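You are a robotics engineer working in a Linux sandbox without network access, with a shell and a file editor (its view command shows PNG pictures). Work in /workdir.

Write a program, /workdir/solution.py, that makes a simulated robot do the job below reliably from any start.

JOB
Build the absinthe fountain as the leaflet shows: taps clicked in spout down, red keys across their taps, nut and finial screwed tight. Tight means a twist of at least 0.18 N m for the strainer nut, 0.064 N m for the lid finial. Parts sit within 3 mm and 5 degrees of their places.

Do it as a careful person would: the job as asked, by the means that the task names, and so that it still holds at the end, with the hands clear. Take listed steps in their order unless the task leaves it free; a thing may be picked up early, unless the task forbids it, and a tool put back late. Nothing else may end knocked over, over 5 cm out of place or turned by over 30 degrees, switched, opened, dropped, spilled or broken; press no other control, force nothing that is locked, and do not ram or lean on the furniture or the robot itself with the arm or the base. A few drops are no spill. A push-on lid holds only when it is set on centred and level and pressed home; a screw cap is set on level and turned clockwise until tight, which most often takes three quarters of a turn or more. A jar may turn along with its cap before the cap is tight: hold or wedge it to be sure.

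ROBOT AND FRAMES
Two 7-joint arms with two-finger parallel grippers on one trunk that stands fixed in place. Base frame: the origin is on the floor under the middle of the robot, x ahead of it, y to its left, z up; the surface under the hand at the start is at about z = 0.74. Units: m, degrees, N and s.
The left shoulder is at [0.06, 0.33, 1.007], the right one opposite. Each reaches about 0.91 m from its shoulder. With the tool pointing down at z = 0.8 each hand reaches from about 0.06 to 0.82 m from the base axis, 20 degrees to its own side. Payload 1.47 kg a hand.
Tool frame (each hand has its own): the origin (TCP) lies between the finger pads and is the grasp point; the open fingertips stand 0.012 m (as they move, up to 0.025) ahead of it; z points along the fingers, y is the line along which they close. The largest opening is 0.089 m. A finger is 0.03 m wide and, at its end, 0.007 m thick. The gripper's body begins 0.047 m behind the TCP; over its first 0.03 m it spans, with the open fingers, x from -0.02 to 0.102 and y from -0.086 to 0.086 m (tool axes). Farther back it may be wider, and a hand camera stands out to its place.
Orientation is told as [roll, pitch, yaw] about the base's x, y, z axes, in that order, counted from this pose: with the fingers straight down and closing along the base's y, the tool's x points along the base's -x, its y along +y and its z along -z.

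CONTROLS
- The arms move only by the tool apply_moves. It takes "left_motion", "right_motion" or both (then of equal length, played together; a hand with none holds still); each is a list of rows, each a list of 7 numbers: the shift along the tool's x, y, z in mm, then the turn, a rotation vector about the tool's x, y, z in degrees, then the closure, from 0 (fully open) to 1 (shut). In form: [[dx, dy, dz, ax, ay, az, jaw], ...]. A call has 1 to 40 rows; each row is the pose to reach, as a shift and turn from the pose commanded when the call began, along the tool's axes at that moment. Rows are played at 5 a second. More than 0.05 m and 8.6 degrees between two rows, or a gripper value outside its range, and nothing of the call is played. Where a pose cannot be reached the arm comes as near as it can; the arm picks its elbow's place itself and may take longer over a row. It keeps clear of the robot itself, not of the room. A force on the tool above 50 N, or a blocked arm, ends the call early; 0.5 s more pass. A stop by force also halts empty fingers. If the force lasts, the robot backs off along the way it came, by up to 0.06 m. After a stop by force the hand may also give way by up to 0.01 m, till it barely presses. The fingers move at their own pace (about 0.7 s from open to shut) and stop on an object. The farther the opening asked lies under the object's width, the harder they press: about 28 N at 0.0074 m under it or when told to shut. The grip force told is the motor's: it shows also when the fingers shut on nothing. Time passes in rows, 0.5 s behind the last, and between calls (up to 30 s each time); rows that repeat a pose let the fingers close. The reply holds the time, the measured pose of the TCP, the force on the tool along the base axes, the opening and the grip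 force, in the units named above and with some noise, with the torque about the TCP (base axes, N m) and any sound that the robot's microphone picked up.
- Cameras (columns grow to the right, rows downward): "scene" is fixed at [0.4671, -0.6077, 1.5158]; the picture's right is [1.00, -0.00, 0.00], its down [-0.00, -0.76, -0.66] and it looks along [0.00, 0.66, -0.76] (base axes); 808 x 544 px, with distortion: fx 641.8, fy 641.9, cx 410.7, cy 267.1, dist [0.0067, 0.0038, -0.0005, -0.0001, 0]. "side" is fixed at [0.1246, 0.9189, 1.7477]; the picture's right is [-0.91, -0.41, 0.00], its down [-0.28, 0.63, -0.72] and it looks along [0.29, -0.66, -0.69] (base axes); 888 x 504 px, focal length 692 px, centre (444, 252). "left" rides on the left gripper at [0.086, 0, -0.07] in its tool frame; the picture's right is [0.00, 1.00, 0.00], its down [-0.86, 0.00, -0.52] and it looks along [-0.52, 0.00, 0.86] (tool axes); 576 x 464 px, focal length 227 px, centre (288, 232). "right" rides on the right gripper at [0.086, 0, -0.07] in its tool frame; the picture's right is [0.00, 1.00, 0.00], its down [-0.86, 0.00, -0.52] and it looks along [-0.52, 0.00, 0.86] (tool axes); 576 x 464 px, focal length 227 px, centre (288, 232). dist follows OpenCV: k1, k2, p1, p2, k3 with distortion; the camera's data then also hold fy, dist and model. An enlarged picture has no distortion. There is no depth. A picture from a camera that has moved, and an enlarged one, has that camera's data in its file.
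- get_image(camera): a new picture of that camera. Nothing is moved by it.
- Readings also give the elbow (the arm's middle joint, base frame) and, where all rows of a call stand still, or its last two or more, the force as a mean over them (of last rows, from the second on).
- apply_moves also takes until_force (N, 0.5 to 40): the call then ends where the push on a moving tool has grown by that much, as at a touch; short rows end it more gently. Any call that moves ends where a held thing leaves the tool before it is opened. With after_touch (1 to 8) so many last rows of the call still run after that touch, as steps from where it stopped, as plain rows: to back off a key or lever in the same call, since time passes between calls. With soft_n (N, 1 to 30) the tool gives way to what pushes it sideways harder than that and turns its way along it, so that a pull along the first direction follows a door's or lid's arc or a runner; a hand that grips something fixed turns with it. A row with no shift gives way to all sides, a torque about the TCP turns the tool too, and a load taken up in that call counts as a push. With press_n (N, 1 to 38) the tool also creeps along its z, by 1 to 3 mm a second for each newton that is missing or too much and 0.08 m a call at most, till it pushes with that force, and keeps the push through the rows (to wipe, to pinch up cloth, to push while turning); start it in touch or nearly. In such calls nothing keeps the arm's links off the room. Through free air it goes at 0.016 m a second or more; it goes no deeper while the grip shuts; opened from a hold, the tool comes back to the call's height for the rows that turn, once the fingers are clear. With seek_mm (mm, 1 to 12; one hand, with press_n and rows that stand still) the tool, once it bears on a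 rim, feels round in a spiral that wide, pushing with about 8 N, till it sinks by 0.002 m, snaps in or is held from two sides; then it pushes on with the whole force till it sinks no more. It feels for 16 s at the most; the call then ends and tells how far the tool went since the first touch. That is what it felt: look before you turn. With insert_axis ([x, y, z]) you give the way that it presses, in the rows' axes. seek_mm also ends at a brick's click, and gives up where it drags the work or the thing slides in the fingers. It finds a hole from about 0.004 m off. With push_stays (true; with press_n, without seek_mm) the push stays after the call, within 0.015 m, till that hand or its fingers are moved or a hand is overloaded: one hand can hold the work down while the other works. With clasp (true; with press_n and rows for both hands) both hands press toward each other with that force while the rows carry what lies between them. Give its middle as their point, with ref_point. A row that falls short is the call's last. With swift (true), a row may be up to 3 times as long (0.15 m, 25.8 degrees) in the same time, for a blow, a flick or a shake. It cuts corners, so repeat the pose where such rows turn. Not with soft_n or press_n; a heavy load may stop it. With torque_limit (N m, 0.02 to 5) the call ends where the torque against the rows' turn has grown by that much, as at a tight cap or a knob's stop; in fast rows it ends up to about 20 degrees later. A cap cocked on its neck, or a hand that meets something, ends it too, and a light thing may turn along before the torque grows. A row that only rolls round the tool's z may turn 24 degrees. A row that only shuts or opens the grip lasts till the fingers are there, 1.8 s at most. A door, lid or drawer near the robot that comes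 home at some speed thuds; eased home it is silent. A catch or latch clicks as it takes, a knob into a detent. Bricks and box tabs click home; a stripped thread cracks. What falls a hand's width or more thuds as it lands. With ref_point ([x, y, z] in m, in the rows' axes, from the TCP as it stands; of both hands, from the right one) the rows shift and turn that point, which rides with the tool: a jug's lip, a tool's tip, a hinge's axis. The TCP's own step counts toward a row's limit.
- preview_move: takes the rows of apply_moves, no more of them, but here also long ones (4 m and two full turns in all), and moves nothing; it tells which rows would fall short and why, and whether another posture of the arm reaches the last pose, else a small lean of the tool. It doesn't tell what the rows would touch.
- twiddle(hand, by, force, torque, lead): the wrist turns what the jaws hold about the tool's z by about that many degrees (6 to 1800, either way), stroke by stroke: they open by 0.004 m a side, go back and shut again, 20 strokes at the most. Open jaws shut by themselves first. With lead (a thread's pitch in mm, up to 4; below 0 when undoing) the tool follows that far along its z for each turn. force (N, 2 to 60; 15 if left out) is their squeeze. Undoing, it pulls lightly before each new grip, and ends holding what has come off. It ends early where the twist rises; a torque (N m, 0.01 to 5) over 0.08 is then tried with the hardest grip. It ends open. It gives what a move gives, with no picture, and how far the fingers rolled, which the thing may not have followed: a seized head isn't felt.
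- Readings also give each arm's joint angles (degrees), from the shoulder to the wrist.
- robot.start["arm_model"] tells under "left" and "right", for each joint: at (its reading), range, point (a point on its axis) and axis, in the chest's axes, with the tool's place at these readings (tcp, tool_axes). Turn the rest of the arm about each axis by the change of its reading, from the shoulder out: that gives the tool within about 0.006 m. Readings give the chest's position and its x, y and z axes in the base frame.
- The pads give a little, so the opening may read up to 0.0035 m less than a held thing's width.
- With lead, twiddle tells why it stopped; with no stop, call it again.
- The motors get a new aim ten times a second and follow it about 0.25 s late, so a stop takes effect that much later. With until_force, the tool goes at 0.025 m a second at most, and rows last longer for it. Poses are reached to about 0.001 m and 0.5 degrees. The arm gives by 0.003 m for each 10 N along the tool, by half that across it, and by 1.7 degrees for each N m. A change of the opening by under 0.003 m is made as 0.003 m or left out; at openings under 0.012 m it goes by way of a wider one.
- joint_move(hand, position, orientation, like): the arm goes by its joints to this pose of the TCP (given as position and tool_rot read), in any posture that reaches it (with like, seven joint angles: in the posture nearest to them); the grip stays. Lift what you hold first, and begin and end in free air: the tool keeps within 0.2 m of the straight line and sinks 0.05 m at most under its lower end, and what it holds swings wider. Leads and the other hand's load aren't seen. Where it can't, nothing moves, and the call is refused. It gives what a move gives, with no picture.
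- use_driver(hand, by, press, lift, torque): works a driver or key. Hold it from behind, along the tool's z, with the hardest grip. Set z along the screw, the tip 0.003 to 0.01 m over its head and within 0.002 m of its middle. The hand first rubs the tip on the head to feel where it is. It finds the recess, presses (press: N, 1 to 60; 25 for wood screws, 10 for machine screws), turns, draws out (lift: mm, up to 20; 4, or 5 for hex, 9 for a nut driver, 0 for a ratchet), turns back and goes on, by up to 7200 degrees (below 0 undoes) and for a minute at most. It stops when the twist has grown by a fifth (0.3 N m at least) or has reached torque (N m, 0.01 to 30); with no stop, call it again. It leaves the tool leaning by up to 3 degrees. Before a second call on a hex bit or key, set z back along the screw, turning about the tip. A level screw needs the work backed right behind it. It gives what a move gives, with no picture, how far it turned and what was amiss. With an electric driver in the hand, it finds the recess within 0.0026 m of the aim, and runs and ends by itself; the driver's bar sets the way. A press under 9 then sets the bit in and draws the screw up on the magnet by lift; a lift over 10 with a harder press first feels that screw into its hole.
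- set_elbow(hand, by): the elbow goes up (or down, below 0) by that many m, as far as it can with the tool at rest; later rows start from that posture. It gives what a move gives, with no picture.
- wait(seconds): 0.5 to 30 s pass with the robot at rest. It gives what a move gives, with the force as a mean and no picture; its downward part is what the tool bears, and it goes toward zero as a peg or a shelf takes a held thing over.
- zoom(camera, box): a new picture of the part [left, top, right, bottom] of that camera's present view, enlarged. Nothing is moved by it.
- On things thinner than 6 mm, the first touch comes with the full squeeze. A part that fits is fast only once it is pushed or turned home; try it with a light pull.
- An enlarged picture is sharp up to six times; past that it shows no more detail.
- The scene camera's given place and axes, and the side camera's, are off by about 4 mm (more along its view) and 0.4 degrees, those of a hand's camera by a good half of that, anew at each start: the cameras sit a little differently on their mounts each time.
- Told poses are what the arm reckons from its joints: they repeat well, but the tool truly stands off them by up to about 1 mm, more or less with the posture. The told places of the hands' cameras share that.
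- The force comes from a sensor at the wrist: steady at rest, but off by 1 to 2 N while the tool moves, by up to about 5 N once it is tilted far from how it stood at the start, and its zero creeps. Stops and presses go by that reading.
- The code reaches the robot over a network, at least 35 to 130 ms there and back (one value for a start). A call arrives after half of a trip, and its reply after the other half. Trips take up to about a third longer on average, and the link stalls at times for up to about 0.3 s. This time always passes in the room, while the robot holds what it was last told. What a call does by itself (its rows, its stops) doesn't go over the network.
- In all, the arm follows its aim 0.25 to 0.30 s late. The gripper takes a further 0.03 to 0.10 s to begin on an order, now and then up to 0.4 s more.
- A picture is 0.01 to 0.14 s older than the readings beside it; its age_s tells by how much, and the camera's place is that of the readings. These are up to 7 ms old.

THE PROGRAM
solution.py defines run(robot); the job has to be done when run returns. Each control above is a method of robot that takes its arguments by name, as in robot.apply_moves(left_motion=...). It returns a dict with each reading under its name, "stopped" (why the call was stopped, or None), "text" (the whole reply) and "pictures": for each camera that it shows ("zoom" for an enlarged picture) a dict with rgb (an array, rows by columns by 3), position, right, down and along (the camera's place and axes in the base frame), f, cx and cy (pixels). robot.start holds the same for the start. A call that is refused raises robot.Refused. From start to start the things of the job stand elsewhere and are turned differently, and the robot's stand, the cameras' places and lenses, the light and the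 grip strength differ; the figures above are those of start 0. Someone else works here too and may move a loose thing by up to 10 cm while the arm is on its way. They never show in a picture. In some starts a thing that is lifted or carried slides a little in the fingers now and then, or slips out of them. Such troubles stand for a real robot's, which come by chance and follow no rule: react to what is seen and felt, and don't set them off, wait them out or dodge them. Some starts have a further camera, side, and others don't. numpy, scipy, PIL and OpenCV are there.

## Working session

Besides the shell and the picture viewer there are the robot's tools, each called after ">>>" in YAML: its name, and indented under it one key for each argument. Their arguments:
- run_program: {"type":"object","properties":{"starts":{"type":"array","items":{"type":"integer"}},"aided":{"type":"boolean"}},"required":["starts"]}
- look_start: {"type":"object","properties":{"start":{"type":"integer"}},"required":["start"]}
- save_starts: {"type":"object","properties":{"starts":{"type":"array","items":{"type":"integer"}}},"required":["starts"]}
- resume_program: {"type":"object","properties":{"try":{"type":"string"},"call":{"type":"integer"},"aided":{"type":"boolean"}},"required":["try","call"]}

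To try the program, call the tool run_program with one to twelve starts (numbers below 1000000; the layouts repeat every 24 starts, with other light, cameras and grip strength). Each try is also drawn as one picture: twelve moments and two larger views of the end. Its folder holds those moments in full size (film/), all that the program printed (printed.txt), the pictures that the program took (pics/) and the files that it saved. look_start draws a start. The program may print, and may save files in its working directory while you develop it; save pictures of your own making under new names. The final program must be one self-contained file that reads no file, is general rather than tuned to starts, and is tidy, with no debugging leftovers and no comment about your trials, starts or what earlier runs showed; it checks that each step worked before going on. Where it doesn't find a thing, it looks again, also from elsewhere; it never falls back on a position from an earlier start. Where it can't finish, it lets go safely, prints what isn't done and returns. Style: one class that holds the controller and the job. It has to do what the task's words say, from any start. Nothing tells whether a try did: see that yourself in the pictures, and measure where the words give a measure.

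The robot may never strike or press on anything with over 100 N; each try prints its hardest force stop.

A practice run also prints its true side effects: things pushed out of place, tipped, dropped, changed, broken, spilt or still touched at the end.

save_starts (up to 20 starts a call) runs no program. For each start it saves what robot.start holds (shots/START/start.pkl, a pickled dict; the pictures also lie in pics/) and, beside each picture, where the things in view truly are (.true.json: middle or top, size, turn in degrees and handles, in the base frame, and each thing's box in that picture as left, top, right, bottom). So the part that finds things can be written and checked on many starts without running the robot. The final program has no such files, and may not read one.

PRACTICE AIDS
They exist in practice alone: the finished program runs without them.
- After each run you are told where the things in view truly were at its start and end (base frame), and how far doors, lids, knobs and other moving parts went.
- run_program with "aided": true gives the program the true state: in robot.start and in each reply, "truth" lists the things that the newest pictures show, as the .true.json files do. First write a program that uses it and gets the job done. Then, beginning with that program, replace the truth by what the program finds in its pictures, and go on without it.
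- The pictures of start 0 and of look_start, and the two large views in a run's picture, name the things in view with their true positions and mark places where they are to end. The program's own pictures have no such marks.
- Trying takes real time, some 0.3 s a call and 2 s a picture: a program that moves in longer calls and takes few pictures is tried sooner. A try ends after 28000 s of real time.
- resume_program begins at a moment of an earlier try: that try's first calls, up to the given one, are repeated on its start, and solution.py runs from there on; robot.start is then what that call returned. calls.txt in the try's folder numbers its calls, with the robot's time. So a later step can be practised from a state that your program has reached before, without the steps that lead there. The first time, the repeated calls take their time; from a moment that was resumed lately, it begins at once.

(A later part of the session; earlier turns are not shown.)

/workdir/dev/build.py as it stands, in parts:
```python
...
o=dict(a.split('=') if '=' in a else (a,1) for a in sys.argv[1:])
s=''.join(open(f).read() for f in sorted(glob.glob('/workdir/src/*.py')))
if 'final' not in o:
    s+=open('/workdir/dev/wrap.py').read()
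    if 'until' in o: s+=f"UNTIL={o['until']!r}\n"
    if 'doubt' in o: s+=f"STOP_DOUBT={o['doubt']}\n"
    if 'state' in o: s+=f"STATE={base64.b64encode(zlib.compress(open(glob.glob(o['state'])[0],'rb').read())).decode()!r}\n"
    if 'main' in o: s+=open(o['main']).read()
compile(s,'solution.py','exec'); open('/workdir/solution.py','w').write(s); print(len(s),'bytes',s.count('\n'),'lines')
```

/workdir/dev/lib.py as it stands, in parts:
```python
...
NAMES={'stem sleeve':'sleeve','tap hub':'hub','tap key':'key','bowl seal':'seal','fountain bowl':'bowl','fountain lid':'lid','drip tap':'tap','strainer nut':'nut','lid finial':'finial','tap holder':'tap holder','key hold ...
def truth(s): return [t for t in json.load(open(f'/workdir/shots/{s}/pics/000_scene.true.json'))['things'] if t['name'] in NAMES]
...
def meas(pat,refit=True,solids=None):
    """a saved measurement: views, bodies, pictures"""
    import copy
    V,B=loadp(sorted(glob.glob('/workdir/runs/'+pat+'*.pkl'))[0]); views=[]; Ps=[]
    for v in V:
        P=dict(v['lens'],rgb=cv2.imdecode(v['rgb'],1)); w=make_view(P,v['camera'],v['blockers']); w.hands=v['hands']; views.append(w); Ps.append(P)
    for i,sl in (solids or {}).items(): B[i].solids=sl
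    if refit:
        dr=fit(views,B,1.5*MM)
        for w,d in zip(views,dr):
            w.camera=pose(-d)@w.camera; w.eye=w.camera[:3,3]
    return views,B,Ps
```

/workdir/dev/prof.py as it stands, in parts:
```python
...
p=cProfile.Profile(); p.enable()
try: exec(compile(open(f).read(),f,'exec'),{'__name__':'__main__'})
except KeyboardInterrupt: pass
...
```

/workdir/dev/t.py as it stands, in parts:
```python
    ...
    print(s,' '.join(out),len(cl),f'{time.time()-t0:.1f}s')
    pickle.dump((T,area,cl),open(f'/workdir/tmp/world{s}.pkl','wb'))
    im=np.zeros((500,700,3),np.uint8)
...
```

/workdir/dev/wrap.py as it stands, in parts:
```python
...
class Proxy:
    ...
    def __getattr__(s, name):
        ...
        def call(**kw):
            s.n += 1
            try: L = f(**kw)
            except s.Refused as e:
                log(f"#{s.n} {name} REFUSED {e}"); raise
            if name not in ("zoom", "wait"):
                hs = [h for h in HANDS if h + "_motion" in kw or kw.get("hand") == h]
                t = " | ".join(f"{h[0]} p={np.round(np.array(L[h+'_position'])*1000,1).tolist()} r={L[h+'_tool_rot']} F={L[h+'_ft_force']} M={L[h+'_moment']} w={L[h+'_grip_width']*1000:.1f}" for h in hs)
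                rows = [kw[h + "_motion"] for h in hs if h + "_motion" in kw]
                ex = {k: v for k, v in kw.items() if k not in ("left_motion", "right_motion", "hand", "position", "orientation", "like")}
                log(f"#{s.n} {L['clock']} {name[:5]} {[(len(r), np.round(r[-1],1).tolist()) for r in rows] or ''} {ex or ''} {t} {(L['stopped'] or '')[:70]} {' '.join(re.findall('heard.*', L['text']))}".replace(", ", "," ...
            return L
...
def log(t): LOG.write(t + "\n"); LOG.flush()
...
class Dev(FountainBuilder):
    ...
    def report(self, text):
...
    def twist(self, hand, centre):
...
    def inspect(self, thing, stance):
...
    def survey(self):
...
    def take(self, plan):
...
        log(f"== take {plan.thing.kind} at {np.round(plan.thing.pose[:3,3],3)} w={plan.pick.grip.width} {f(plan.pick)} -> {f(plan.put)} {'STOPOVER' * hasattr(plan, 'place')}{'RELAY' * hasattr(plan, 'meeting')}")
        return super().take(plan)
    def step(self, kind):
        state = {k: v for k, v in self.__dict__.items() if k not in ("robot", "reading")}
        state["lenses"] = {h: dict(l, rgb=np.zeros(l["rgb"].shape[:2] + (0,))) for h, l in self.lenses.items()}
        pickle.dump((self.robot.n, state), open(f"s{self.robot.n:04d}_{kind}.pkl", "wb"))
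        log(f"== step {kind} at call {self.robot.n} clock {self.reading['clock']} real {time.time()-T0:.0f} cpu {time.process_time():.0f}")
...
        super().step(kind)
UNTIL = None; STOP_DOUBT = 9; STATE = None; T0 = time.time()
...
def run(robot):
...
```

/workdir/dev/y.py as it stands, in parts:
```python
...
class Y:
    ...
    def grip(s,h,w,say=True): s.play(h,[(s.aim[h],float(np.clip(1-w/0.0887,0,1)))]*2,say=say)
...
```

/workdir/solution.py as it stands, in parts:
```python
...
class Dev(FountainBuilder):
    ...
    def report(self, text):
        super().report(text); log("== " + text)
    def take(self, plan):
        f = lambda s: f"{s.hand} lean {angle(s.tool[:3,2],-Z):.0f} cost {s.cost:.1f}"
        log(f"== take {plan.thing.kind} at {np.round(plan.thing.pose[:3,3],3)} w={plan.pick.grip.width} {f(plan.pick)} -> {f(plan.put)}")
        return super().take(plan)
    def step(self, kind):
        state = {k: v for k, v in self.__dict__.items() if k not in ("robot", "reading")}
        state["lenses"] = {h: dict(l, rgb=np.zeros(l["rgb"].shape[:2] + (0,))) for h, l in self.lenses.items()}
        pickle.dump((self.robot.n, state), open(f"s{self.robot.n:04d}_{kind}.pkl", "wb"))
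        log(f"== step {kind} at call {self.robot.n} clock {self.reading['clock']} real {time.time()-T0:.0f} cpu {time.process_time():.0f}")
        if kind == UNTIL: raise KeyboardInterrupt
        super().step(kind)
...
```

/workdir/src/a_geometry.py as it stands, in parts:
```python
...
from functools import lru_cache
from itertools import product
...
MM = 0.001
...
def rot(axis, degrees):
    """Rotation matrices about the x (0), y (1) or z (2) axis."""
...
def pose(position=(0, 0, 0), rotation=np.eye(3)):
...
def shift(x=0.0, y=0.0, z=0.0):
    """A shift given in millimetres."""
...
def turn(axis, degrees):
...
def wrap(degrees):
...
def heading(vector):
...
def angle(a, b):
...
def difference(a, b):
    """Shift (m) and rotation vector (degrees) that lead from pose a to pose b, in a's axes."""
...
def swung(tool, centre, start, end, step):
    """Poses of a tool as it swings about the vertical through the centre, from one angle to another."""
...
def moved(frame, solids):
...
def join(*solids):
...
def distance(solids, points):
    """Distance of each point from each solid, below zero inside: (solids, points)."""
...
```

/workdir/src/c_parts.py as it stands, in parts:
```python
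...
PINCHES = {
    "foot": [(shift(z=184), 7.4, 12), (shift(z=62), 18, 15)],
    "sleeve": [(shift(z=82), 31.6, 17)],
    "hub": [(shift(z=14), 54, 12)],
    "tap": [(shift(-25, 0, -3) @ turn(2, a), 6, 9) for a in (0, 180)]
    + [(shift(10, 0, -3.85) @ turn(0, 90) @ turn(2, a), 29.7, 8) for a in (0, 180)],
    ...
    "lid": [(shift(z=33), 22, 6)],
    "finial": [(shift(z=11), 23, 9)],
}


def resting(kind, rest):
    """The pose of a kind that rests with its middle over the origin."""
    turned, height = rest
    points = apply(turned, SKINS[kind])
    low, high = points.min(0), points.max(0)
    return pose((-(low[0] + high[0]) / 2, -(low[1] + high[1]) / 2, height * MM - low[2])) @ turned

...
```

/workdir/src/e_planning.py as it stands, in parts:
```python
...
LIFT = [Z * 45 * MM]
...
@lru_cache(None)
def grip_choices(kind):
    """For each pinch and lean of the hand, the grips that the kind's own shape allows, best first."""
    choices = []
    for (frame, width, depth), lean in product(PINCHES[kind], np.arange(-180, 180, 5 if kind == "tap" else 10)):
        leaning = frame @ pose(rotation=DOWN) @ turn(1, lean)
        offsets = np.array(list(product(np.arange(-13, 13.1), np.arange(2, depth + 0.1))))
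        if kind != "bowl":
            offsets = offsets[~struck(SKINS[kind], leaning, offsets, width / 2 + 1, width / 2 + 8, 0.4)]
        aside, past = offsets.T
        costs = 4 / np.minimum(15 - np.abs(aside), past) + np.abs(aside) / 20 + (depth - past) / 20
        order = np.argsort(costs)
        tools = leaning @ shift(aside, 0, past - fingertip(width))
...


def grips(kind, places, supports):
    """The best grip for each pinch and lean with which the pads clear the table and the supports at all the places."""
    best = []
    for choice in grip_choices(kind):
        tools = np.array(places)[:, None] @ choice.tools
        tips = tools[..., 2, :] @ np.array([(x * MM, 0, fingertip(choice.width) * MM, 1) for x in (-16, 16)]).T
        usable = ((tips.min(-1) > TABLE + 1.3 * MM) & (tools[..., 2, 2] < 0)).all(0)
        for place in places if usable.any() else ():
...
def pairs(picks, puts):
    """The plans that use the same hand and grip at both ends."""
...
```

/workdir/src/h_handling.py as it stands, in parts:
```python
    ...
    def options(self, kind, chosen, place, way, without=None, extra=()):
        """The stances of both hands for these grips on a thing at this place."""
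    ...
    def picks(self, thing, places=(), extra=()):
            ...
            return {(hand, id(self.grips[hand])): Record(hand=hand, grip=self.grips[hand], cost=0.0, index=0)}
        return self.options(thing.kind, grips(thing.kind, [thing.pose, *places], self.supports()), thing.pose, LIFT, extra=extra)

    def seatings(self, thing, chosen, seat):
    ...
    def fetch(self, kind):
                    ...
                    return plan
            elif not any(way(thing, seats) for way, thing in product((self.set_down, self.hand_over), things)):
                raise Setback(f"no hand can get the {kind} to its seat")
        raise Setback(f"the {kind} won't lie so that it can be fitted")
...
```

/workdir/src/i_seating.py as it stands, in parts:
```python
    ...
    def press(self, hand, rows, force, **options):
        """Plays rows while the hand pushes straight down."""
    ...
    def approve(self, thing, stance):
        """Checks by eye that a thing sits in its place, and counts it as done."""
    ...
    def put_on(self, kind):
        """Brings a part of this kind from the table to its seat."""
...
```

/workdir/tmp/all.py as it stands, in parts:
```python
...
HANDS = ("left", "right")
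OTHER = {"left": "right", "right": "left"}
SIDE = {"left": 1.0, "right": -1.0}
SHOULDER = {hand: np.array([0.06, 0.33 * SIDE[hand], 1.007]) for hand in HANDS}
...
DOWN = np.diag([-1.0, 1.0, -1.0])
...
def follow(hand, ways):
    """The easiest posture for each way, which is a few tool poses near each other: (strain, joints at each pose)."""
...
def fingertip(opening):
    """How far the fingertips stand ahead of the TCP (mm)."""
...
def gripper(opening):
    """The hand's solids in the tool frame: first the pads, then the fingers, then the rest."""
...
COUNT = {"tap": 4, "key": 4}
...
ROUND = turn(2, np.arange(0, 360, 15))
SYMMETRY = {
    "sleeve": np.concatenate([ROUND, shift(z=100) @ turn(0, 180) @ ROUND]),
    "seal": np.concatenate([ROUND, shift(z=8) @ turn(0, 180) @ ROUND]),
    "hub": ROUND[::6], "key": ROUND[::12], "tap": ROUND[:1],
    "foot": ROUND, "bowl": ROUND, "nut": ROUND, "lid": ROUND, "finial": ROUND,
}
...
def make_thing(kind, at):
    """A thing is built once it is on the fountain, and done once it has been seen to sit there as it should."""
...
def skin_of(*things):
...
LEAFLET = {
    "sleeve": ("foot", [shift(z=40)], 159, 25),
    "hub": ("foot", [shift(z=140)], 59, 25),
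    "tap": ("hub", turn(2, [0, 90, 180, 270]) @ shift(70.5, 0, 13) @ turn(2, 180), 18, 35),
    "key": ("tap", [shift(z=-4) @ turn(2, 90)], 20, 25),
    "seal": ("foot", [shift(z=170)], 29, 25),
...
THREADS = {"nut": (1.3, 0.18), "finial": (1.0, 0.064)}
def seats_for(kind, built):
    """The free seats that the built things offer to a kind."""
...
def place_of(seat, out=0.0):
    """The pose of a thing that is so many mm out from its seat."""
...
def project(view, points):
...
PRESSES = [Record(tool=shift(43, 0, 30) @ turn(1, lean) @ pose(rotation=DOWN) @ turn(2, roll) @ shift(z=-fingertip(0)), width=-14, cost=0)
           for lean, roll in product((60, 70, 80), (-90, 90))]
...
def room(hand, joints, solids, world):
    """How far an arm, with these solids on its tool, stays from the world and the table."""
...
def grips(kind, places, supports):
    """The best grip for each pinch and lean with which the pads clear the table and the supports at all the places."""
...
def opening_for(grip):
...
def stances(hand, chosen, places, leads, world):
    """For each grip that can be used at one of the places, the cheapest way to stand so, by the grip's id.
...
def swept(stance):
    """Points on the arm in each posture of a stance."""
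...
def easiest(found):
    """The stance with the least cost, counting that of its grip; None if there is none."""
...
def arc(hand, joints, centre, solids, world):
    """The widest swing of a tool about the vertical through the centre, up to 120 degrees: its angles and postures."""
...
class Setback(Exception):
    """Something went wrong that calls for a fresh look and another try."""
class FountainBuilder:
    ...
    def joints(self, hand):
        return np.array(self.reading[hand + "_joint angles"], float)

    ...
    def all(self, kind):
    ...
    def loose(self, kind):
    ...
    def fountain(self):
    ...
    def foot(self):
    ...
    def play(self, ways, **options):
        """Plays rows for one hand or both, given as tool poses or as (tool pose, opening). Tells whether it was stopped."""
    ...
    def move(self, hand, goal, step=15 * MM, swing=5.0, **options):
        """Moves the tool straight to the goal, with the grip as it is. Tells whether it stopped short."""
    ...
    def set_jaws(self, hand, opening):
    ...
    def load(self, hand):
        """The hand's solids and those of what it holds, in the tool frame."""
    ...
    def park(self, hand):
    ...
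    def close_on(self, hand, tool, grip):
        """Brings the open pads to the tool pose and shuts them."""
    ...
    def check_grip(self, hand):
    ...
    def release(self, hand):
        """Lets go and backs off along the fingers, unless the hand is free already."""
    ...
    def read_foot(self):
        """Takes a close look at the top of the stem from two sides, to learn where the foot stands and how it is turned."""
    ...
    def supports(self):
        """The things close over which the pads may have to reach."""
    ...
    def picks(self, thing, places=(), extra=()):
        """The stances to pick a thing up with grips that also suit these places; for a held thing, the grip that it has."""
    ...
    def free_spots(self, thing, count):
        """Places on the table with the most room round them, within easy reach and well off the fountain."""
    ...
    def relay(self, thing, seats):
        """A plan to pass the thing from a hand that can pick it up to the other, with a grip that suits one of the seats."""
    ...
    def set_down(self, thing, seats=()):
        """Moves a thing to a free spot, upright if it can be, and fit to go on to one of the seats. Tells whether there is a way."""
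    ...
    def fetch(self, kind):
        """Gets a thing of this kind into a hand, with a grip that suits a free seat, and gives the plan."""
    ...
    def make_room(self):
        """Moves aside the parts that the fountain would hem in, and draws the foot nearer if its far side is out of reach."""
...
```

```bash
cd /workdir
cat > src/j_job.py <<'EOF'

    # ------------------------------------------------------------ screwing

    def plan_turning(self, thing):
        """The stance that gives the longest strokes on a screwed part; for the finial, the other hand holds the lid down."""
        place, parent, found = place_of(thing.seat), thing.seat.parent, []
        chosen = grips(thing.kind, [place], self.supports())
        for hand in HANDS:
            other, steady = OTHER[hand], None
            if parent.kind == "lid":
                sides = pose(parent.pose[:3, 3], rot(2, SIDE[other] * np.array([75, 90, 105, 120])))
                steady = easiest(stances(other, PRESSES, sides, [], self.world(other)).values())
                if not steady:
                    continue
            world = self.world(hand, thing, swept(steady) if steady else ())
            for stance in stances(hand, chosen, place @ ROUND, [Z * 10 * MM], world).values():
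                stance.steady, stance.arc = steady, arc(hand, stance.joints[0], place[:3, 3], gripper(opening_for(stance.grip)), world)
                stance.cost += 400 / (stance.arc.first - stance.arc.last + 1) + (steady.cost if steady else 0) + self.doubt * self.random.random()
                stance.joints = np.vstack([stance.joints, stance.arc.postures[::2]])
                found.append(stance)
        best = easiest(found)
        if not best or best.arc.first - best.arc.last < 30:
            raise Setback(f"no hand has room to turn the {thing.kind}")
        return best

    def hold_down(self, stance, tool):
        """Lays shut fingers on the lid and keeps them pressed there."""
        hand = stance.hand
        self.approach(stance)
        self.set_jaws(hand, 0)
        self.grips[hand] = stance.grip
        self.move(hand, tool, step=5 * MM, until_force=5)
        if not self.move(hand, shift(z=-15) @ tool, step=1.5 * MM, until_force=3):
            raise Setback("the lid isn't felt")
        self.press(hand, [self.aim[hand]] * 5, 8, push_stays=True)

    def turn_tight(self, stance, thing):
        """Turns a gripped part clockwise, stroke by stroke, and from where it resists in small steps till it is tight."""
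        hand, swing, opening = stance.hand, stance.arc, opening_for(stance.grip)
        pitch, tight = THREADS[thing.kind]
        tool, centre = self.aim[hand], thing.pose[:3, 3]
        at, turned, felt = 0.0, 0.0, []
        while turned < 12 * 360 and len(felt) < 25:
            back = [self.aim[hand]] * 2 + swung(tool, centre, at, swing.first, 22)
            self.play({hand: [(row, opening) for row in back + back[-1:] * 2] + [(back[-1], 0)] * 2}, swift=True)
            self.check_grip(hand)
            left = (thing.pose - place_of(thing.seat))[2, 3] / MM
            lower = shift(z=-np.clip(left, 0, pitch * (swing.first - swing.last) / 360))
            tool, thing.pose = lower @ tool, lower @ thing.pose
            resists = self.play({hand: swung(tool, centre, swing.first, swing.last, 7)}, torque_limit=0.08)
            at = heading(self.aim[hand][:3, :3] @ tool[0, :3])
            turned += swing.first - at
            if resists and at - 4 >= swing.last:
                self.set_jaws(hand, opening)
                zero = self.twist(hand, centre)
                self.set_jaws(hand, 0)
                while at - 4 >= swing.last and len(felt) < 25:
                    self.play({hand: swung(tool, centre, at, at - 4, 7)})
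                    at, twist = at - 4, self.twist(hand, centre) - zero
                    if twist < 0.035:
                        break
                    felt.append(twist)
                    if twist > 1.35 * tight + 0.01 or (len(felt) > 3 and min(felt[-4:]) > 1.1 * tight):
                        self.report(f"the {thing.kind} is tight at {twist:.3f} N m")
                        return
        raise Setback(f"the {thing.kind} doesn't get tight")

    def tighten(self, thing):
        """Screws a part home that sits on its stud."""
        stance = self.plan_turning(thing)
        planned = place_of(thing.seat)[:3, 3]
        self.approach(stance)
        self.inspect(thing, stance)
        if stance.steady:
            self.hold_down(stance.steady, pose(place_of(thing.seat)[:3, 3] - planned) @ stance.steady.tool)
        else:
            self.park(OTHER[stance.hand])
        self.close_on(stance.hand, pose(thing.pose[:3, 3] - planned) @ stance.tool, stance.grip)
        self.turn_tight(stance, thing)
        for hand in (stance.hand, OTHER[stance.hand]):
            self.release(hand)
        self.approve(thing, stance)

    # ------------------------------------------------------------ the job

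    def undone(self):
        """The kinds of which a part is still to be fitted, in the leaflet's order."""
        return [kind for kind in LEAFLET if sum(thing.done for thing in self.all(kind)) < COUNT.get(kind, 1)]

    def free_hands(self, keep=None):
        """Lets go of what is fixed, and sets down what is carried unless it is of the kind to keep."""
        for hand in HANDS:
            if not self.held[hand]:
                self.release(hand)
        for hold in list(self.held.values()):
            if hold and hold.thing.kind != keep:
                self.make_way()
                if not self.set_down(hold.thing):
                    raise Setback(f"there is no place to set the {hold.thing.kind} down")

    def step(self, kind):
        """Does the next thing that this kind needs."""
        unfinished = [thing for thing in self.all(kind) if thing.built and not thing.done]
        if not self.surveyed and not any(self.held.values()):
            self.survey()
            self.read_foot()
            if self.doubt < 1.5:
                self.make_room()
            self.surveyed = True
        elif not unfinished:
            self.put_on(kind)
        else:
            self.make_way()
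            (self.tighten if kind in THREADS else self.reseat)(unfinished[0])

    def build(self):
        """Works through the leaflet. After a setback it looks afresh and tries otherwise, till its patience with a part is spent."""
        setbacks = Counter()
        while self.undone():
            kind = self.undone()[0]
            part = kind, sum(thing.done for thing in self.things)
            if setbacks[part] >= 7:
                break
            self.doubt = 0.5 * setbacks[part]
            try:
                self.free_hands(keep=kind if setbacks[part] % 3 else None)
                self.step(kind)
            except Setback as setback:
                self.report(setback)
                setbacks[part] += 1
                self.surveyed = False

    def stand_clear(self):
        """Frees and parks the hands, and tells how the job stands."""
        for action in (self.free_hands, self.free_hands, self.make_way):
            try:
                action()
            except Setback as setback:
                self.report(setback)
        self.report("not done: " + ", ".join(self.undone()) if self.undone() else "the fountain is built")


def run(robot):
    builder = FountainBuilder(robot)
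    try:
        builder.build()
    finally:
        builder.stand_clear()
EOF
sed -i 's/^from functools import lru_cache/from collections import Counter\nfrom functools import lru_cache/' src/a_geometry.py
python3 - <<'EOF'
p='/workdir/dev/wrap.py'; s=open(p).read()
s=s.replace('''        super().report(text); log("== " + text)''','''        super().report(text); log(f"== #{self.robot.n} {self.reading['clock']:.0f}s {'SETBACK ' * isinstance(text, Setback)}{text}")
    def twist(self, hand, centre):
        t = super().twist(hand, centre); log(f"   twist {t:.3f}"); return t
    def inspect(self, thing, stance):
        r = super().inspect(thing, stance); d, a = difference(place_of(thing.seat) @ SYMMETRY[thing.kind][thing.index], thing.pose)
        log(f"   inspect {thing.kind} {np.round(d/MM,1)} {np.round(a,1)}"); return r
    def survey(self):
        super().survey(); log("   survey " + " ".join(f"{t.kind}({t.pose[0,3]*1000:.0f},{t.pose[1,3]*1000:.0f},{angle(t.pose[:3,2],Z):.0f};{t.score:.2f})" for t in self.things if not t.built or t.kind == "foot"))
    def plan_turning(self, thing):
        s = super().plan_turning(thing); log(f"== turning {s.hand} lean {angle(s.tool[:3,2],-Z):.0f} arc {s.arc.first}..{s.arc.last} cost {s.cost:.1f}"); return s''')
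s=s.replace('''        f = lambda s: f"{s.hand} lean {angle(s.tool[:3,2],-Z):.0f} cost {s.cost:.1f}"''','''        f = lambda s: f"{s.hand} lean {angle(s.tool[:3,2],-Z):.0f} cost {s.cost:.1f}" if hasattr(s, "tool") else "held"''')
s=s.replace('''-> {f(plan.put)}")''','''-> {f(plan.put)} {'STOPOVER' * hasattr(plan, 'place')}{'RELAY' * hasattr(plan, 'meeting')}")''')
s=s.replace('''        if kind == UNTIL: raise KeyboardInterrupt''','''        if kind == UNTIL or (self.doubt >= STOP_DOUBT): raise KeyboardInterrupt''').replace("UNTIL = None;","UNTIL = None; STOP_DOUBT = 9;")
s=s.replace("def main(b): b.build()","def main(b): b.build(); b.stand_clear()")
open(p,'w').write(s)
p='/workdir/dev/build.py'; s=open(p).read()
s=s.replace("    if 'state' in o","    if 'doubt' in o: s+=f\"STOP_DOUBT={o['doubt']}\\n\"\n    if 'state' in o")
open(p,'w').write(s)
EOF
cat > dev/t2.py <<'EOF'
from lib import *
import time
class Fake: pass
def builder(s):
    r=Fake(); r.start={'pictures':{h:None for h in HANDS}}
    for h in HANDS:
        T=pose((0.36, 0.48 * SIDE[h], 1.12), rot(2, 180 + 20 * SIDE[h]) @ rot(1, 10) @ DOWN); q=follow(h,T[None,None])[1][0,0]
        r.start.update({h+'_joint angles':q,h+'_grip_width':0.0887,h+'_position':T[:3,3],h+'_tool_rot':[0,0,0]})
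    b=Dry(r)
    b.things,b.area,b.clutter=pickle.load(open(f'/workdir/tmp/world{s}.pkl','rb'))
    for t in b.things: t.done=False
    h=b.all('hub')[0]
    if h.pose[2,2]<0: h.pose=h.rivals[0]
    return b
def lean(T): return round(angle(T[:3,2],-Z))
d=lambda p:f"{p.pick.hand[0]}{p.pick.grip.width:.0f}/{lean(p.pick.tool)}/{lean(p.put.tool)}={p.cost:.1f}"
class Dry(FountainBuilder):
    out=[]
    def make_way(self): pass
    def take(self,p): return True
    def put_down(self,p): self.out.append(f'[{p.thing.kind} {d(p)} up{p.place[2,2]:.0f} {np.round(p.place[:2,3],2)}]'); p.thing.pose=p.place
    def approach(self,s): self.out.append(f'DRAG {s.hand} {lean(s.tool)}'); self.foot.pose=pose(-X*0.036)@self.foot.pose; raise Setback()
    def hand_over(self,t,seats):
        p=self.relay(t,seats); self.out.append(f'RELAY {d(p)}' if p else 'norelay'); raise Setback()
if __name__=='__main__':
  for s in map(int,sys.argv[1:]):
    b=builder(s); b.foot.pose=pose(b.foot.pose[:3,3]); b.foot.built=True; out=b.out=[]; t0=time.time(); x0=np.round(b.foot.pose[:2,3],2)
    try: b.make_room()
    except Setback: pass
    for k in LEAFLET:
        out.append(k+':')
        while b.loose(k):
            try: p=b.fetch(k); out.append(d(p)+(f'(b{lean(p.backing.tool)})' if k=='tap' else '')); t,seat=p.thing,p.seat
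            except Setback as e: out.append('NONE'); t,seat=b.loose(k)[0],seats_for(k,b.fountain())[0]
            t.pose=place_of(seat); t.built=True; t.seat=seat
            if k in THREADS:
                try: q=b.plan_turning(t); out.append(f'turn {q.hand[0]}{lean(q.tool)} {q.arc.first}..{q.arc.last}'+(f' press{lean(q.steady.tool)}' if q.steady else ''))
                except Setback as e: out.append('NOTURN')
    print(s,x0,' '.join(out),f'{time.time()-t0:.0f}s',flush=True)
EOF
cd dev; export OMP_NUM_THREADS=1 OPENBLAS_NUM_THREADS=1; (timeout 560 python3 t2.py 0 2 4 6 > ../tmp/o1 2>&1 &  timeout 560 python3 t2.py 5 1 3 7 > ../tmp/o2 2>&1; wait); cat ../tmp/o1 ../tmp/o2
```

```text
0 [0.62 0.04] [key l6/10/10=3.6 up1 [ 0.52 -0.15]] sleeve: l32/50/50=2.8 hub: r54/10/10=3.2 tap: l6/15/15=6.9(b80) r6/15/15=5.4(b0) l6/0/0=5.7(b60) r6/15/15=5.3(b20) key: l23/30/30=3.0 l23/0/0=3.0 r23/0/0=2.5 r23/0/0=2.5 seal: r42/10/10=4.1 bowl: l6/10/10=2.2 nut: RELAY r22/22/20=6.4 NONE turn l10 40..-80 lid: l22/10/10=3.1 finial: r23/20/80=4.6 turn l10 70..-50 press60 128s
2 [ 0.67 -0.06] sleeve: l32/50/50=3.3 hub: r54/10/10=2.9 tap: r6/25/25=7.8(b80) l6/5/5=5.5(b50) r6/0/0=5.3(b50) r6/15/15=5.4(b30) key: r23/0/0=3.2 r23/20/20=2.9 r23/10/10=2.6 norelay NONE seal: r42/10/10=4.4 bowl: l6/20/20=2.5 nut: RELAY r22/22/30=6.6 NONE turn r10 50..-70 lid: l22/30/30=4.0 finial: [finial r23/0/0=9.6 up-0 [0.59 0.13]] l23/20/80=4.5 turn l50 20..-70 press60 127s
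4 [0.62 0.09] sleeve: r32/50/50=3.3 hub: r54/10/10=3.4 tap: l6/15/15=6.6(b80) r6/15/15=5.3(b0) l6/5/5=5.7(b60) r6/25/25=5.6(b20) key: l23/30/30=4.2 r23/10/10=2.8 l23/10/10=2.7 r23/10/10=2.6 seal: r42/10/10=4.5 bowl: l6/0/0=2.1 nut: [nut r26/38/50=6.7 up1 [ 0.54 -0.1 ]] l26/10/10=2.3 turn l10 70..-50 lid: l22/10/10=3.0 finial: [finial r23/0/0=8.2 up-0 [ 0.52 -0.08]] r23/20/80=4.5 turn l10 70..-50 press60 116s
6 [ 0.72 -0.06] DRAG right 50 sleeve: r32/50/50=3.1 hub: r54/10/10=3.5 tap: r6/25/25=8.4(b80) l6/10/10=5.5(b30) r6/10/10=5.5(b30) l6/15/15=5.5(b20) key: r23/30/30=4.0 r23/30/30=3.3 r23/20/20=3.1 r23/0/0=2.5 seal: r42/30/30=4.6 bowl: l6/30/30=2.7 nut: RELAY r22/32/30=6.7 NONE turn r10 60..-60 lid: l22/30/30=4.0 finial: r23/20/80=4.6 turn l70 40..-70 press60 92s
5 [ 0.62 -0.06] [key r6/10/10=3.6 up1 [0.55 0.14]] [finial r23/20/20=5.0 up-0 [0.53 0.27]] sleeve: r32/50/50=2.8 hub: r54/0/0=2.6 tap: r6/15/15=6.7(b80) l6/5/5=5.6(b70) r6/0/0=5.2(b50) r6/10/10=5.3(b30) key: r23/10/10=2.7 r23/10/10=2.6 l23/10/10=2.6 r23/0/0=2.3 seal: r42/0/0=3.6 bowl: l6/20/20=2.3 nut: [nut r26/38/50=6.4 up1 [ 0.54 -0.26]] r26/10/10=2.2 turn r10 40..-80 lid: l22/20/20=3.7 finial: l23/20/80=4.5 turn r10 40..-80 press60 127s
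1 [ 0.62 -0.06] sleeve: r32/50/50=2.9 hub: r54/0/0=2.4 tap: r6/15/15=6.7(b80) l6/0/0=5.3(b60) r6/0/0=5.1(b50) l6/15/15=5.3(b20) key: r6/20/20=4.1 r23/10/10=2.6 r23/10/10=2.5 r23/0/0=2.4 seal: r42/0/0=3.4 bowl: l6/20/20=2.2 nut: [nut r26/48/40=6.8 up1 [ 0.54 -0.26]] r26/10/10=2.2 turn r10 40..-80 lid: l22/20/20=3.7 finial: r23/20/80=5.3 turn r10 40..-80 press60 143s
3 [ 0.62 -0.01] sleeve: l32/50/50=2.9 hub: r54/0/0=2.9 tap: r6/20/20=7.0(b80) r6/20/20=5.3(b10) r6/5/5=5.2(b50) l6/0/0=5.4(b50) key: r23/20/20=2.9 r23/10/10=2.7 r23/10/10=2.5 seal: r42/10/10=4.3 bowl: l6/20/20=2.2 nut: [nut l26/38/50=6.7 up1 [ 0.59 -0.22]] r26/10/10=2.3 turn r10 60..-60 lid: l22/10/10=3.3 finial: r23/20/80=4.6 turn r10 60..-60 press60 117s
7 [0.67 0.09] sleeve: r32/50/50=3.1 hub: l54/20/20=3.4 tap: l6/20/20=7.4(b80) r6/35/35=5.3(b30) l6/0/0=5.4(b60) r6/20/20=5.6(b20) key: r23/20/20=3.3 l23/20/20=3.1 r23/10/10=2.8 l23/0/0=2.5 seal: r42/30/30=4.8 bowl: l6/20/20=2.4 nut: norelay NONE turn l10 50..-70 lid: l22/10/10=3.3 finial: r23/20/80=4.5 turn l10 70..-50 press60 86s
```

```bash
cd /workdir/dev; export OMP_NUM_THREADS=1 OPENBLAS_NUM_THREADS=1; cat > y.py <<'EOF'
from t2 import *
import matplotlib; 
EOF
cat > y.py <<'EOF'
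from t2 import *
ims=[]
for s,k in ((7,'nut'),(2,'key'),(0,'nut'),(6,'nut')):
    b=builder(s); b.foot.pose=pose(b.foot.pose[:3,3]); b.foot.built=True
    ghosts=[b.foot]
    for kk in LEAFLET:
        ghosts+=[make_thing(kk,place_of(x)) for x in seats_for(kk,ghosts)]
        if kk==k: break
    for t in b.all(k):
        f=lambda P:[f"{p.hand[0]}{p.grip.width:.0f}/{lean(p.tool)}={p.cost+p.grip.cost:.1f}" for p in sorted(P.values(),key=lambda p:p.cost+p.grip.cost)[:4]]
        print(s,k,np.round(t.pose[:3,3],3),np.round(t.pose[:3,2],2),'now',f(b.picks(t)),'ghost',f(b.picks(t,extra=[skin_of(*ghosts)])),np.round(b.free_spots(t,4),2)[:,:2].tolist())
    im=np.zeros((450,500,3),np.uint8)
    P=lambda p:(np.clip(((0.5-p[:,1])*500).astype(int),0,499),np.clip(((1.1-p[:,0])*500).astype(int),0,449))
    u,v=P(b.clutter); im[v,u]=(255,0,0)
    for t in b.things: u,v=P(skin_of(t)); im[v,u]=(0,255,255) if t.kind==k else (200,200,200)
    ims.append(im[40:400])
cv2.imwrite('../tmp/a.png',np.vstack([np.hstack(ims[:2]),np.hstack(ims[2:])]))
EOF
python3 y.py
```

```text
7 nut [ 0.869 -0.231  0.751] [0.41 0.91 0.03] now [] ghost [] [[0.55, -0.09], [0.53, -0.21], [0.72, 0.39], [0.63, 0.29]]
2 key [ 0.788 -0.088  0.74 ] [0. 0. 1.] now [] ghost [] [[0.6, 0.14], [0.57, 0.23], [0.5, 0.28], [0.57, -0.28]]
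2 key [ 0.515 -0.348  0.74 ] [0. 0. 1.] now ['r23/0=1.5', 'r23/10=1.5', 'r23/10=1.6', 'r23/20=1.6'] ghost ['r23/0=1.5', 'r23/10=1.5', 'r23/10=1.6', 'r23/20=1.6'] [[0.6, 0.14], [0.57, 0.23], [0.5, 0.28], [0.57, -0.28]]
2 key [ 0.426 -0.217  0.74 ] [0. 0. 1.] now ['r6/10=2.0', 'r6/0=2.2', 'r23/0=2.2', 'r6/20=2.2'] ghost ['r6/10=2.0', 'r6/0=2.2', 'r23/0=2.2', 'r6/20=2.2'] [[0.6, 0.14], [0.57, 0.23], [0.5, 0.28], [0.57, -0.28]]
2 key [ 0.647 -0.286  0.74 ] [0. 0. 1.] now ['r23/0=1.6', 'r23/10=1.6', 'r23/10=1.6', 'r23/20=1.7'] ghost ['r23/0=1.6', 'r23/10=1.6', 'r23/10=1.6', 'r23/20=1.7'] [[0.6, 0.14], [0.57, 0.23], [0.5, 0.28], [0.57, -0.28]]
0 nut [ 0.489 -0.07   0.751] [0.99 0.13 0.03] now ['l26/2=2.1', 'l22/2=2.1', 'r26/2=2.2', 'r22/2=2.2'] ghost ['l26/2=2.1', 'l22/2=2.1', 'r22/2=2.2', 'r26/2=2.2'] [[0.53, -0.14], [0.69, 0.38], [0.64, -0.25], [0.41, 0.39]]
6 nut [ 0.646 -0.199  0.751] [ 0.93 -0.35  0.03] now ['r22/2=2.2', 'r22/12=2.5', 'r22/8=2.6', 'r22/22=2.9'] ghost ['r22/12=2.5', 'r22/22=2.9', 'r22/32=3.1', 'l22/32=3.7'] [[0.51, 0.28], [0.72, -0.35], [0.71, 0.18], [0.61, -0.24]]
```

View /workdir/tmp/a.png

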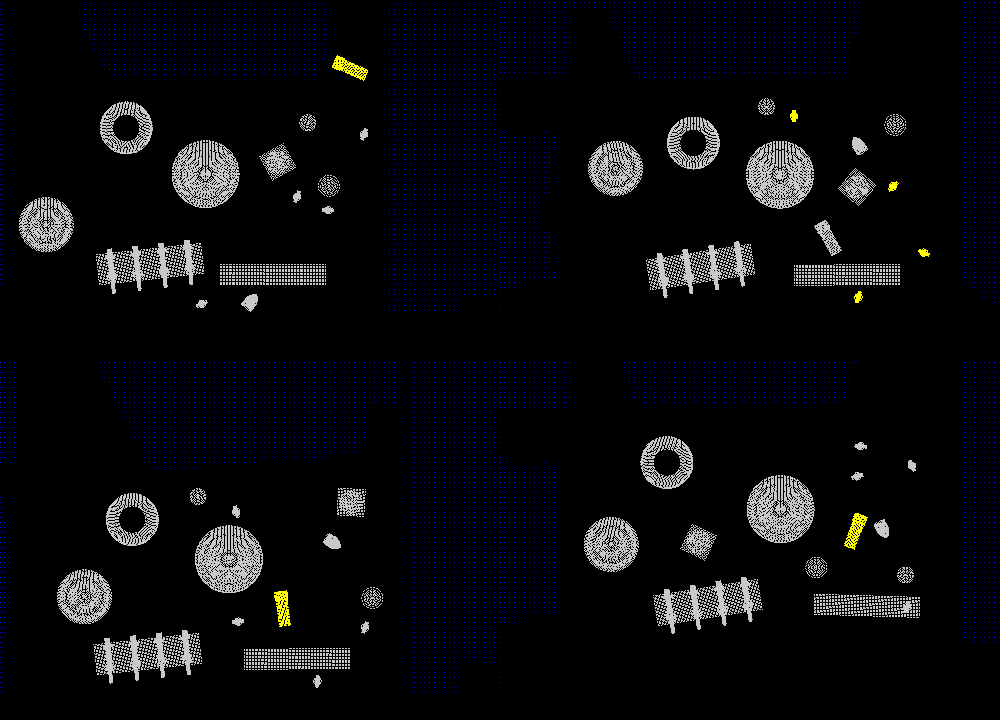

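```bash
cd /workdir/dev; cat > y.py <<'EOF'
from lib import *
for s in range(14):
    o=[]
    for t in truth(s):
        k=NAMES[t['name']]; c=np.array(t['centre'])
        h=min(HANDS,key=lambda h:np.linalg.norm(c-SHOULDER[h])); r=np.linalg.norm((c-SHOULDER[h])[:2])
        if r>0.68 or k in('finial',) or (t['tilt'] and k not in ('tap','nut')): o.append(f"{k}({c[0]:.2f},{c[1]:.2f} r{r:.2f} y{t['yaw']:.0f} t{t['tilt']})")
    print(s,' '.join(o))
EOF
python3 y.py; ls ../shots/0/pics; python3 - <<'EOF'
import json
print([t['name'] for t in json.load(open('/workdir/shots/0/pics/000_scene.true.json'))['things']])
EOF
```

```text
0 sleeve(0.75,0.10 r0.72 y-127 t0) hub(0.73,-0.20 r0.69 y86 t0) key(0.72,0.03 r0.72 y16 t0) finial(0.65,-0.17 r0.61 y165 t100)
1 sleeve(0.76,-0.15 r0.72 y-146 t0) nut(0.77,-0.08 r0.75 y64 t88) finial(0.68,-0.26 r0.63 y-122 t100)
2 sleeve(0.81,-0.03 r0.80 y6 t0) key(0.79,-0.09 r0.77 y0 t0) seal(0.77,-0.29 r0.71 y-82 t0) bowl(0.73,0.11 r0.71 y-141 t0) finial(0.73,-0.22 r0.68 y-39 t100)
3 sleeve(0.70,0.09 r0.68 y7 t0) hub(0.72,-0.17 r0.68 y164 t0) seal(0.77,-0.28 r0.71 y27 t0) finial(0.49,-0.15 r0.47 y78 t100)
4 sleeve(0.76,0.08 r0.74 y53 t0) nut(0.72,-0.05 r0.72 y38 t88) finial(0.66,-0.07 r0.65 y2 t100)
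5 key(0.73,-0.11 r0.71 y-43 t0) finial(0.73,-0.04 r0.73 y-169 t100)
6 key(0.79,-0.21 r0.74 y-76 t0) key(0.81,-0.32 r0.75 y28 t0) key(0.85,-0.22 r0.79 y-85 t0) bowl(0.81,0.17 r0.77 y-122 t0) finial(0.68,-0.27 r0.62 y140 t100)
7 sleeve(0.77,-0.12 r0.75 y165 t0) hub(0.70,-0.06 r0.69 y29 t0) key(0.75,-0.23 r0.70 y-23 t0) bowl(0.76,0.25 r0.71 y-130 t0) nut(0.88,-0.20 r0.83 y-114 t88) finial(0.42,-0.00 r0.48 y-98 t100)
8 seal(0.88,-0.08 r0.86 y-26 t0) nut(0.74,0.04 r0.74 y-99 t88) finial(0.71,-0.10 r0.69 y118 t100)
9 nut(0.74,-0.11 r0.72 y82 t88) finial(0.73,-0.30 r0.68 y-111 t100)
10 bowl(0.73,0.17 r0.69 y5 t0) finial(0.52,0.05 r0.53 y69 t100)
11 sleeve(0.72,-0.06 r0.72 y130 t0) key(0.86,0.01 r0.86 y-76 t0) bowl(0.81,0.34 r0.76 y33 t0) nut(0.80,-0.15 r0.76 y115 t88) finial(0.69,-0.14 r0.65 y-2 t100)
12 sleeve(0.77,-0.16 r0.73 y-176 t0) key(0.82,0.04 r0.82 y179 t0) key(0.85,-0.22 r0.80 y-57 t0) bowl(0.74,0.22 r0.69 y151 t0) finial(0.77,0.09 r0.75 y113 t100)
13 sleeve(0.76,-0.36 r0.70 y-139 t0) hub(0.75,-0.13 r0.72 y-100 t0) bowl(0.71,0.14 r0.68 y-70 t0) finial(0.44,-0.35 r0.38 y-170 t100)
000_left.json
000_left.png
000_left.true.json
000_right.json
000_right.png
000_right.true.json
000_scene.json
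000_scene.png
000_scene.true.json
000_side.json
000_side.png
000_side.true.json
['stem sleeve', 'tap hub', 'tap key', 'tap key', 'tap key', 'tap key', 'bowl seal', 'fountain bowl', 'fountain lid', 'drip tap', 'drip tap', 'drip tap', 'drip tap', 'strainer nut', 'lid finial', 'tap holder']
```

```bash
cd /workdir
python3 - <<'EOF'
def sub(p,*pairs):
    p='/workdir/src/'+p; s=open(p).read()
    for a,b in zip(pairs[::2],pairs[1::2]):
        assert a in s,a
        s=s.replace(a,b)
    open(p,'w').write(s)
open('/workdir/dev/ed.py','w').write('''def sub(p,*pairs):
    p='/workdir/'+(p if '/' in p else 'src/'+p); s=open(p).read()
    for a,b in zip(pairs[::2],pairs[1::2]):
        assert s.count(a)==1,(s.count(a),a)
        s=s.replace(a,b)
    open(p,'w').write(s)
''')
sub('c_parts.py','''    "finial": [(shift(z=11), 23, 9)],
}
''','''    "finial": [(shift(z=11), 23, 9)],
}
# Less sure pinches, for a thing that can't be reached otherwise.
AWKWARD_PINCHES = {
    "hub": [(shift(z=14) @ turn(2, 45), 75, 12)],
    "key": [(shift(z=z) @ turn(2, sense * a), width, 8) for z, a, width in ((19, 22, 14.8), (25, 60, 22.4)) for sense in (-1, 1)],
    "nut": [(shift(z=34) @ turn(0, 90), 68, 10)],
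    "finial": [(shift(z=16.5) @ turn(1, -10) @ turn(0, 90), 33.5, 9)],
}
''')
sub('e_planning.py','def grip_choices(kind):','def grip_choices(kind, awkward=False):',
'''    choices = []
    for (frame, width, depth), lean in product(PINCHES[kind], np''','''    choices, pinches = [], AWKWARD_PINCHES.get(kind, []) if awkward else PINCHES[kind]
    for (frame, width, depth), lean in product(pinches, np''',
'def grips(kind, places, supports):','def grips(kind, places, supports, awkward=False):',
'for choice in grip_choices(kind):','for choice in grip_choices(kind, awkward):',
'''        tips = tools[..., 2, :] @ np.array([(x * MM, 0, fingertip(choice.width) * MM, 1) for x in (-16, 16)]).T
''','''        tips = tools[..., 2, :] @ shift([-16, -16, 16, 16], np.array([-1, 1, -1, 1]) * (choice.width / 2 + 14), fingertip(choice.width))[:, :, 3].T
''')
sub('h_handling.py','''        return self.options(thing.kind, grips(thing.kind, [thing.pose, *places], self.supports()), thing.pose, LIFT, extra=extra)
''','''        for awkward in (False, True):
            chosen = grips(thing.kind, [thing.pose, *places], self.supports(), awkward)
            found = self.options(thing.kind, chosen, thing.pose, LIFT, extra=extra)
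            if found:
                break
        return found
''',
'''            elif not any(way(thing, seats) for way, thing in product((self.set_down, self.hand_over), things)):
''','''            elif not (any(self.set_down(thing, seats) or self.hand_over(thing, seats) for thing in things) or any(map(self.set_down, things))):
''')
sub('j_job.py','''            if self.doubt < 1.5:
                self.make_room()
            self.surveyed = True
        elif not unfinished:
''','''            self.surveyed = True
        elif not unfinished:
            if len(self.fountain()) <= 3 and self.doubt < 1.5 and not any(self.held.values()):
                self.make_room()
''')
EOF
cat > dev/y.py <<'EOF'
from t2 import *
for s,k in ((7,'nut'),(2,'key')):
    b=builder(s); b.foot.pose=pose(b.foot.pose[:3,3]); b.foot.built=True; b.out=[]
    for kk in LEAFLET:
        if kk==k: break
        if len(b.fountain())<=3: t0=time.time(); b.make_room(); print(kk,b.out,time.time()-t0)
        for t,x in zip(b.loose(kk),seats_for(kk,b.fountain())): t.pose=place_of(x); t.built=True
    while b.loose(k):
        try: p=b.fetch(k); print(d(p)); p.thing.pose=place_of(p.seat); p.thing.built=True
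        except Setback as e: print(e); break
    print(b.out)
EOF
cd dev; OMP_NUM_THREADS=1 python3 y.py
```

```text
sleeve [] 6.313560962677002
hub [] 5.765169143676758
tap [] 3.9857611656188965

['norelay']
sleeve [] 10.586761951446533
hub [] 12.851260423660278
tap [] 11.011215209960938
r22/30/30=4.0
r23/0/0=3.2
r23/20/20=2.9
r23/10/10=2.6
[]
```

```bash
cd /workdir; cat > dev/y.py <<'EOF'
from t2 import *
Dry.hand_over=lambda self,t,seats: (self.out.append('relay?'+str(bool(p:=self.relay(t,seats)))),False)[1]
for s,k in ((7,'nut'),):
    b=builder(s); b.foot.pose=pose(b.foot.pose[:3,3]); b.foot.built=True; b.out=[]
    for kk in LEAFLET:
        if kk==k: break
        for t,x in zip(b.loose(kk),seats_for(kk,b.fountain())): t.pose=place_of(x); t.built=True
    t=b.all(k)[0]; print(np.round(t.pose,2))
    f=lambda P:[f"{p.hand[0]}{p.grip.width:.0f}/{lean(p.tool)}={p.cost+p.grip.cost:.1f}" for p in sorted(P.values(),key=lambda p:p.cost+p.grip.cost)[:6]]
    print(f(b.picks(t)))
    G=grips(k,[t.pose],b.supports(),True); print(len(G))
    for g in G:
        T=t.pose@g.tool; st,q=follow('right',T[None,None]); print(lean(T),round(heading(T[:3,2])),np.round(st,1),np.round(g.cost,1), round(room('right',q[0,0],gripper(82),b.world('right'))*1000,1) if st<99 else '')
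    t0=time.time()
    try: p=b.fetch(k); print(d(p))
    except Setback as e: print(e)
    print(b.out,time.time()-t0)
EOF
cd dev; OMP_NUM_THREADS=1 python3 y.py
```

```text
[[ 0.01 -0.91  0.41  0.87]
 [ 0.03  0.41  0.91 -0.23]
 [-1.    0.    0.03  0.75]
 [ 0.    0.    0.    1.  ]]
[]
19
90 -24 [2.3] 0.8 -93.2
80 -24 [1.9] 1.1 -73.1
70 -23 [1.7] 1.3 -51.5
60 -23 [1.3] 1.3 -27.9
50 -23 [1.3] 1.3 -7.4
40 -22 [1.8] 1.3 -4.9
30 -21 [inf] 1.3 
20 -19 [inf] 1.2 
10 -13 [inf] 0.9 
2 66 [inf] 0.5 
10 145 [inf] 0.9 
20 150 [inf] 1.2 
30 152 [inf] 1.3 
40 153 [inf] 1.3 
50 154 [inf] 1.3 
60 155 [inf] 1.3 
70 155 [inf] 1.3 
80 155 [inf] 1.1 
90 156 [inf] 0.8 
no hand can get the nut to its seat
['relay?False'] 8.711676597595215
```

```bash
cd /workdir/dev; python3 - <<'EOF'
from ed import sub
sub('c_parts.py','''    "nut": [(shift(z=34) @ turn(0, 90), 68, 10)],
    "finial": [(shift(z=16.5) @ turn(1, -10) @ turn(0, 90), 33.5, 9)],''','''    "nut": [(shift(z=34) @ turn(0, a), 68, 10) for a in (-90, 90)],
    "finial": [(shift(z=16.5) @ turn(1, -10) @ turn(0, a), 33.5, 9) for a in (-90, 90)],''')
EOF
OMP_NUM_THREADS=1 python3 y.py | grep -v inf
```

```text
[[ 0.01 -0.91  0.41  0.87]
 [ 0.03  0.41  0.91 -0.23]
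 [-1.    0.    0.03  0.75]
 [ 0.    0.    0.    1.  ]]
[]
38
40 -22 [1.8] 1.3 -4.9
50 -23 [1.3] 1.3 -5.0
60 -23 [1.3] 1.3 -5.6
70 -23 [1.7] 1.3 -5.1
80 -24 [2.] 1.1 -19.5
90 -24 [2.3] 0.8 -37.5
90 -24 [2.3] 0.8 -93.2
80 -24 [1.9] 1.1 -73.1
70 -23 [1.7] 1.3 -51.5
60 -23 [1.3] 1.3 -27.9
50 -23 [1.3] 1.3 -7.4
40 -22 [1.8] 1.3 -4.9
no hand can get the nut to its seat
['relay?False'] 9.251429080963135
```

```bash
cd /workdir; python3 dev/sh.py 660 2 shots/7/pics/000_scene.png shots/8/pics/000_scene.png shots/11/pics/000_scene.png shots/12/pics/000_scene.png
```

```text
(no output)
```

View /workdir/tmp/s.png

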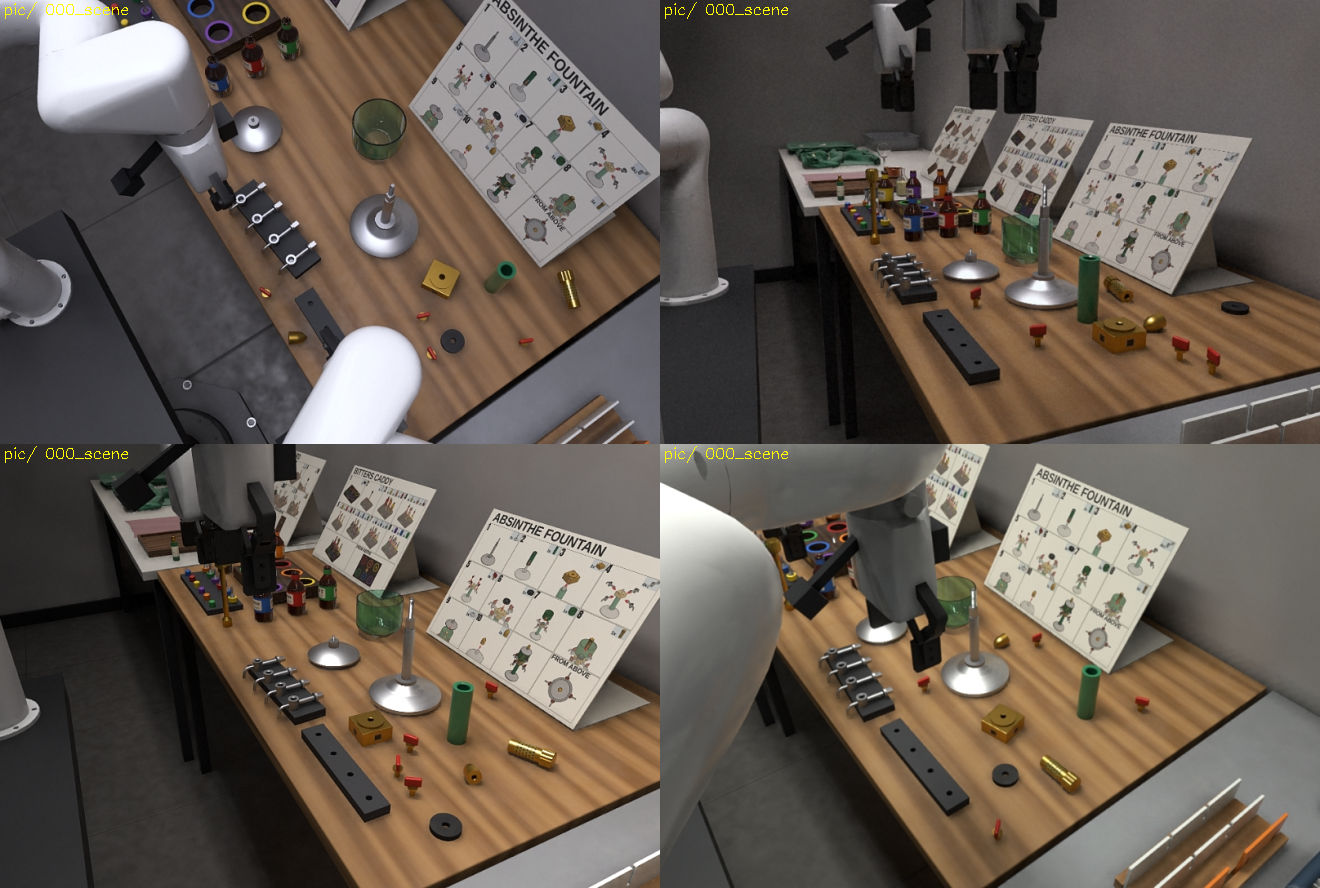

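```bash
cd /workdir; cat > dev/y.py <<'EOF'
from t2 import *
b=builder(7); t=b.all('nut')[0]
for g in grips('nut',[t.pose],b.supports(),True):
    T=t.pose@g.tool
    if lean(T)==50 and T[0,2]>0:
        S=moved(T,gripper(82)); D=distance(S,b.clutter); i,j=np.unravel_index(D.argmin(),D.shape); print(i,np.round(b.clutter[j],3),D.min(), distance(S,skin_of(t)).min(), np.round(np.sort(D.min(1))[:6],3), np.argsort(D.min(1))[:6])
V=survey(7); ims=[]
c=b.clutter[b.clutter[:,2]<0.745]
for v,P in V[3:6]:
    im=(255*(P['rgb']/255.)**(1/1.3)).astype(np.uint8).copy()
    for u,w in project(v,c).astype(int):
        if 0<=u<575 and 0<=w<463: im[w,u]=(255,0,0)
    ims.append(im)
cv2.imwrite('../tmp/a.png',np.hstack(ims)[...,::-1])
EOF
cd dev; OMP_NUM_THREADS=1 python3 y.py
```

```text
10 [ 0.88 -0.14  0.79] -0.005025613858063891 0.006999999999999963 [-0.005 -0.004 -0.004 -0.002  0.003  0.005] [10 11  9  8 12  3]
6 [ 0.88 -0.14  0.79] -0.00502561385806388 0.006999999999999987 [-0.005 -0.004 -0.004 -0.002  0.003  0.005] [ 6  7  5  4 12  1]
```

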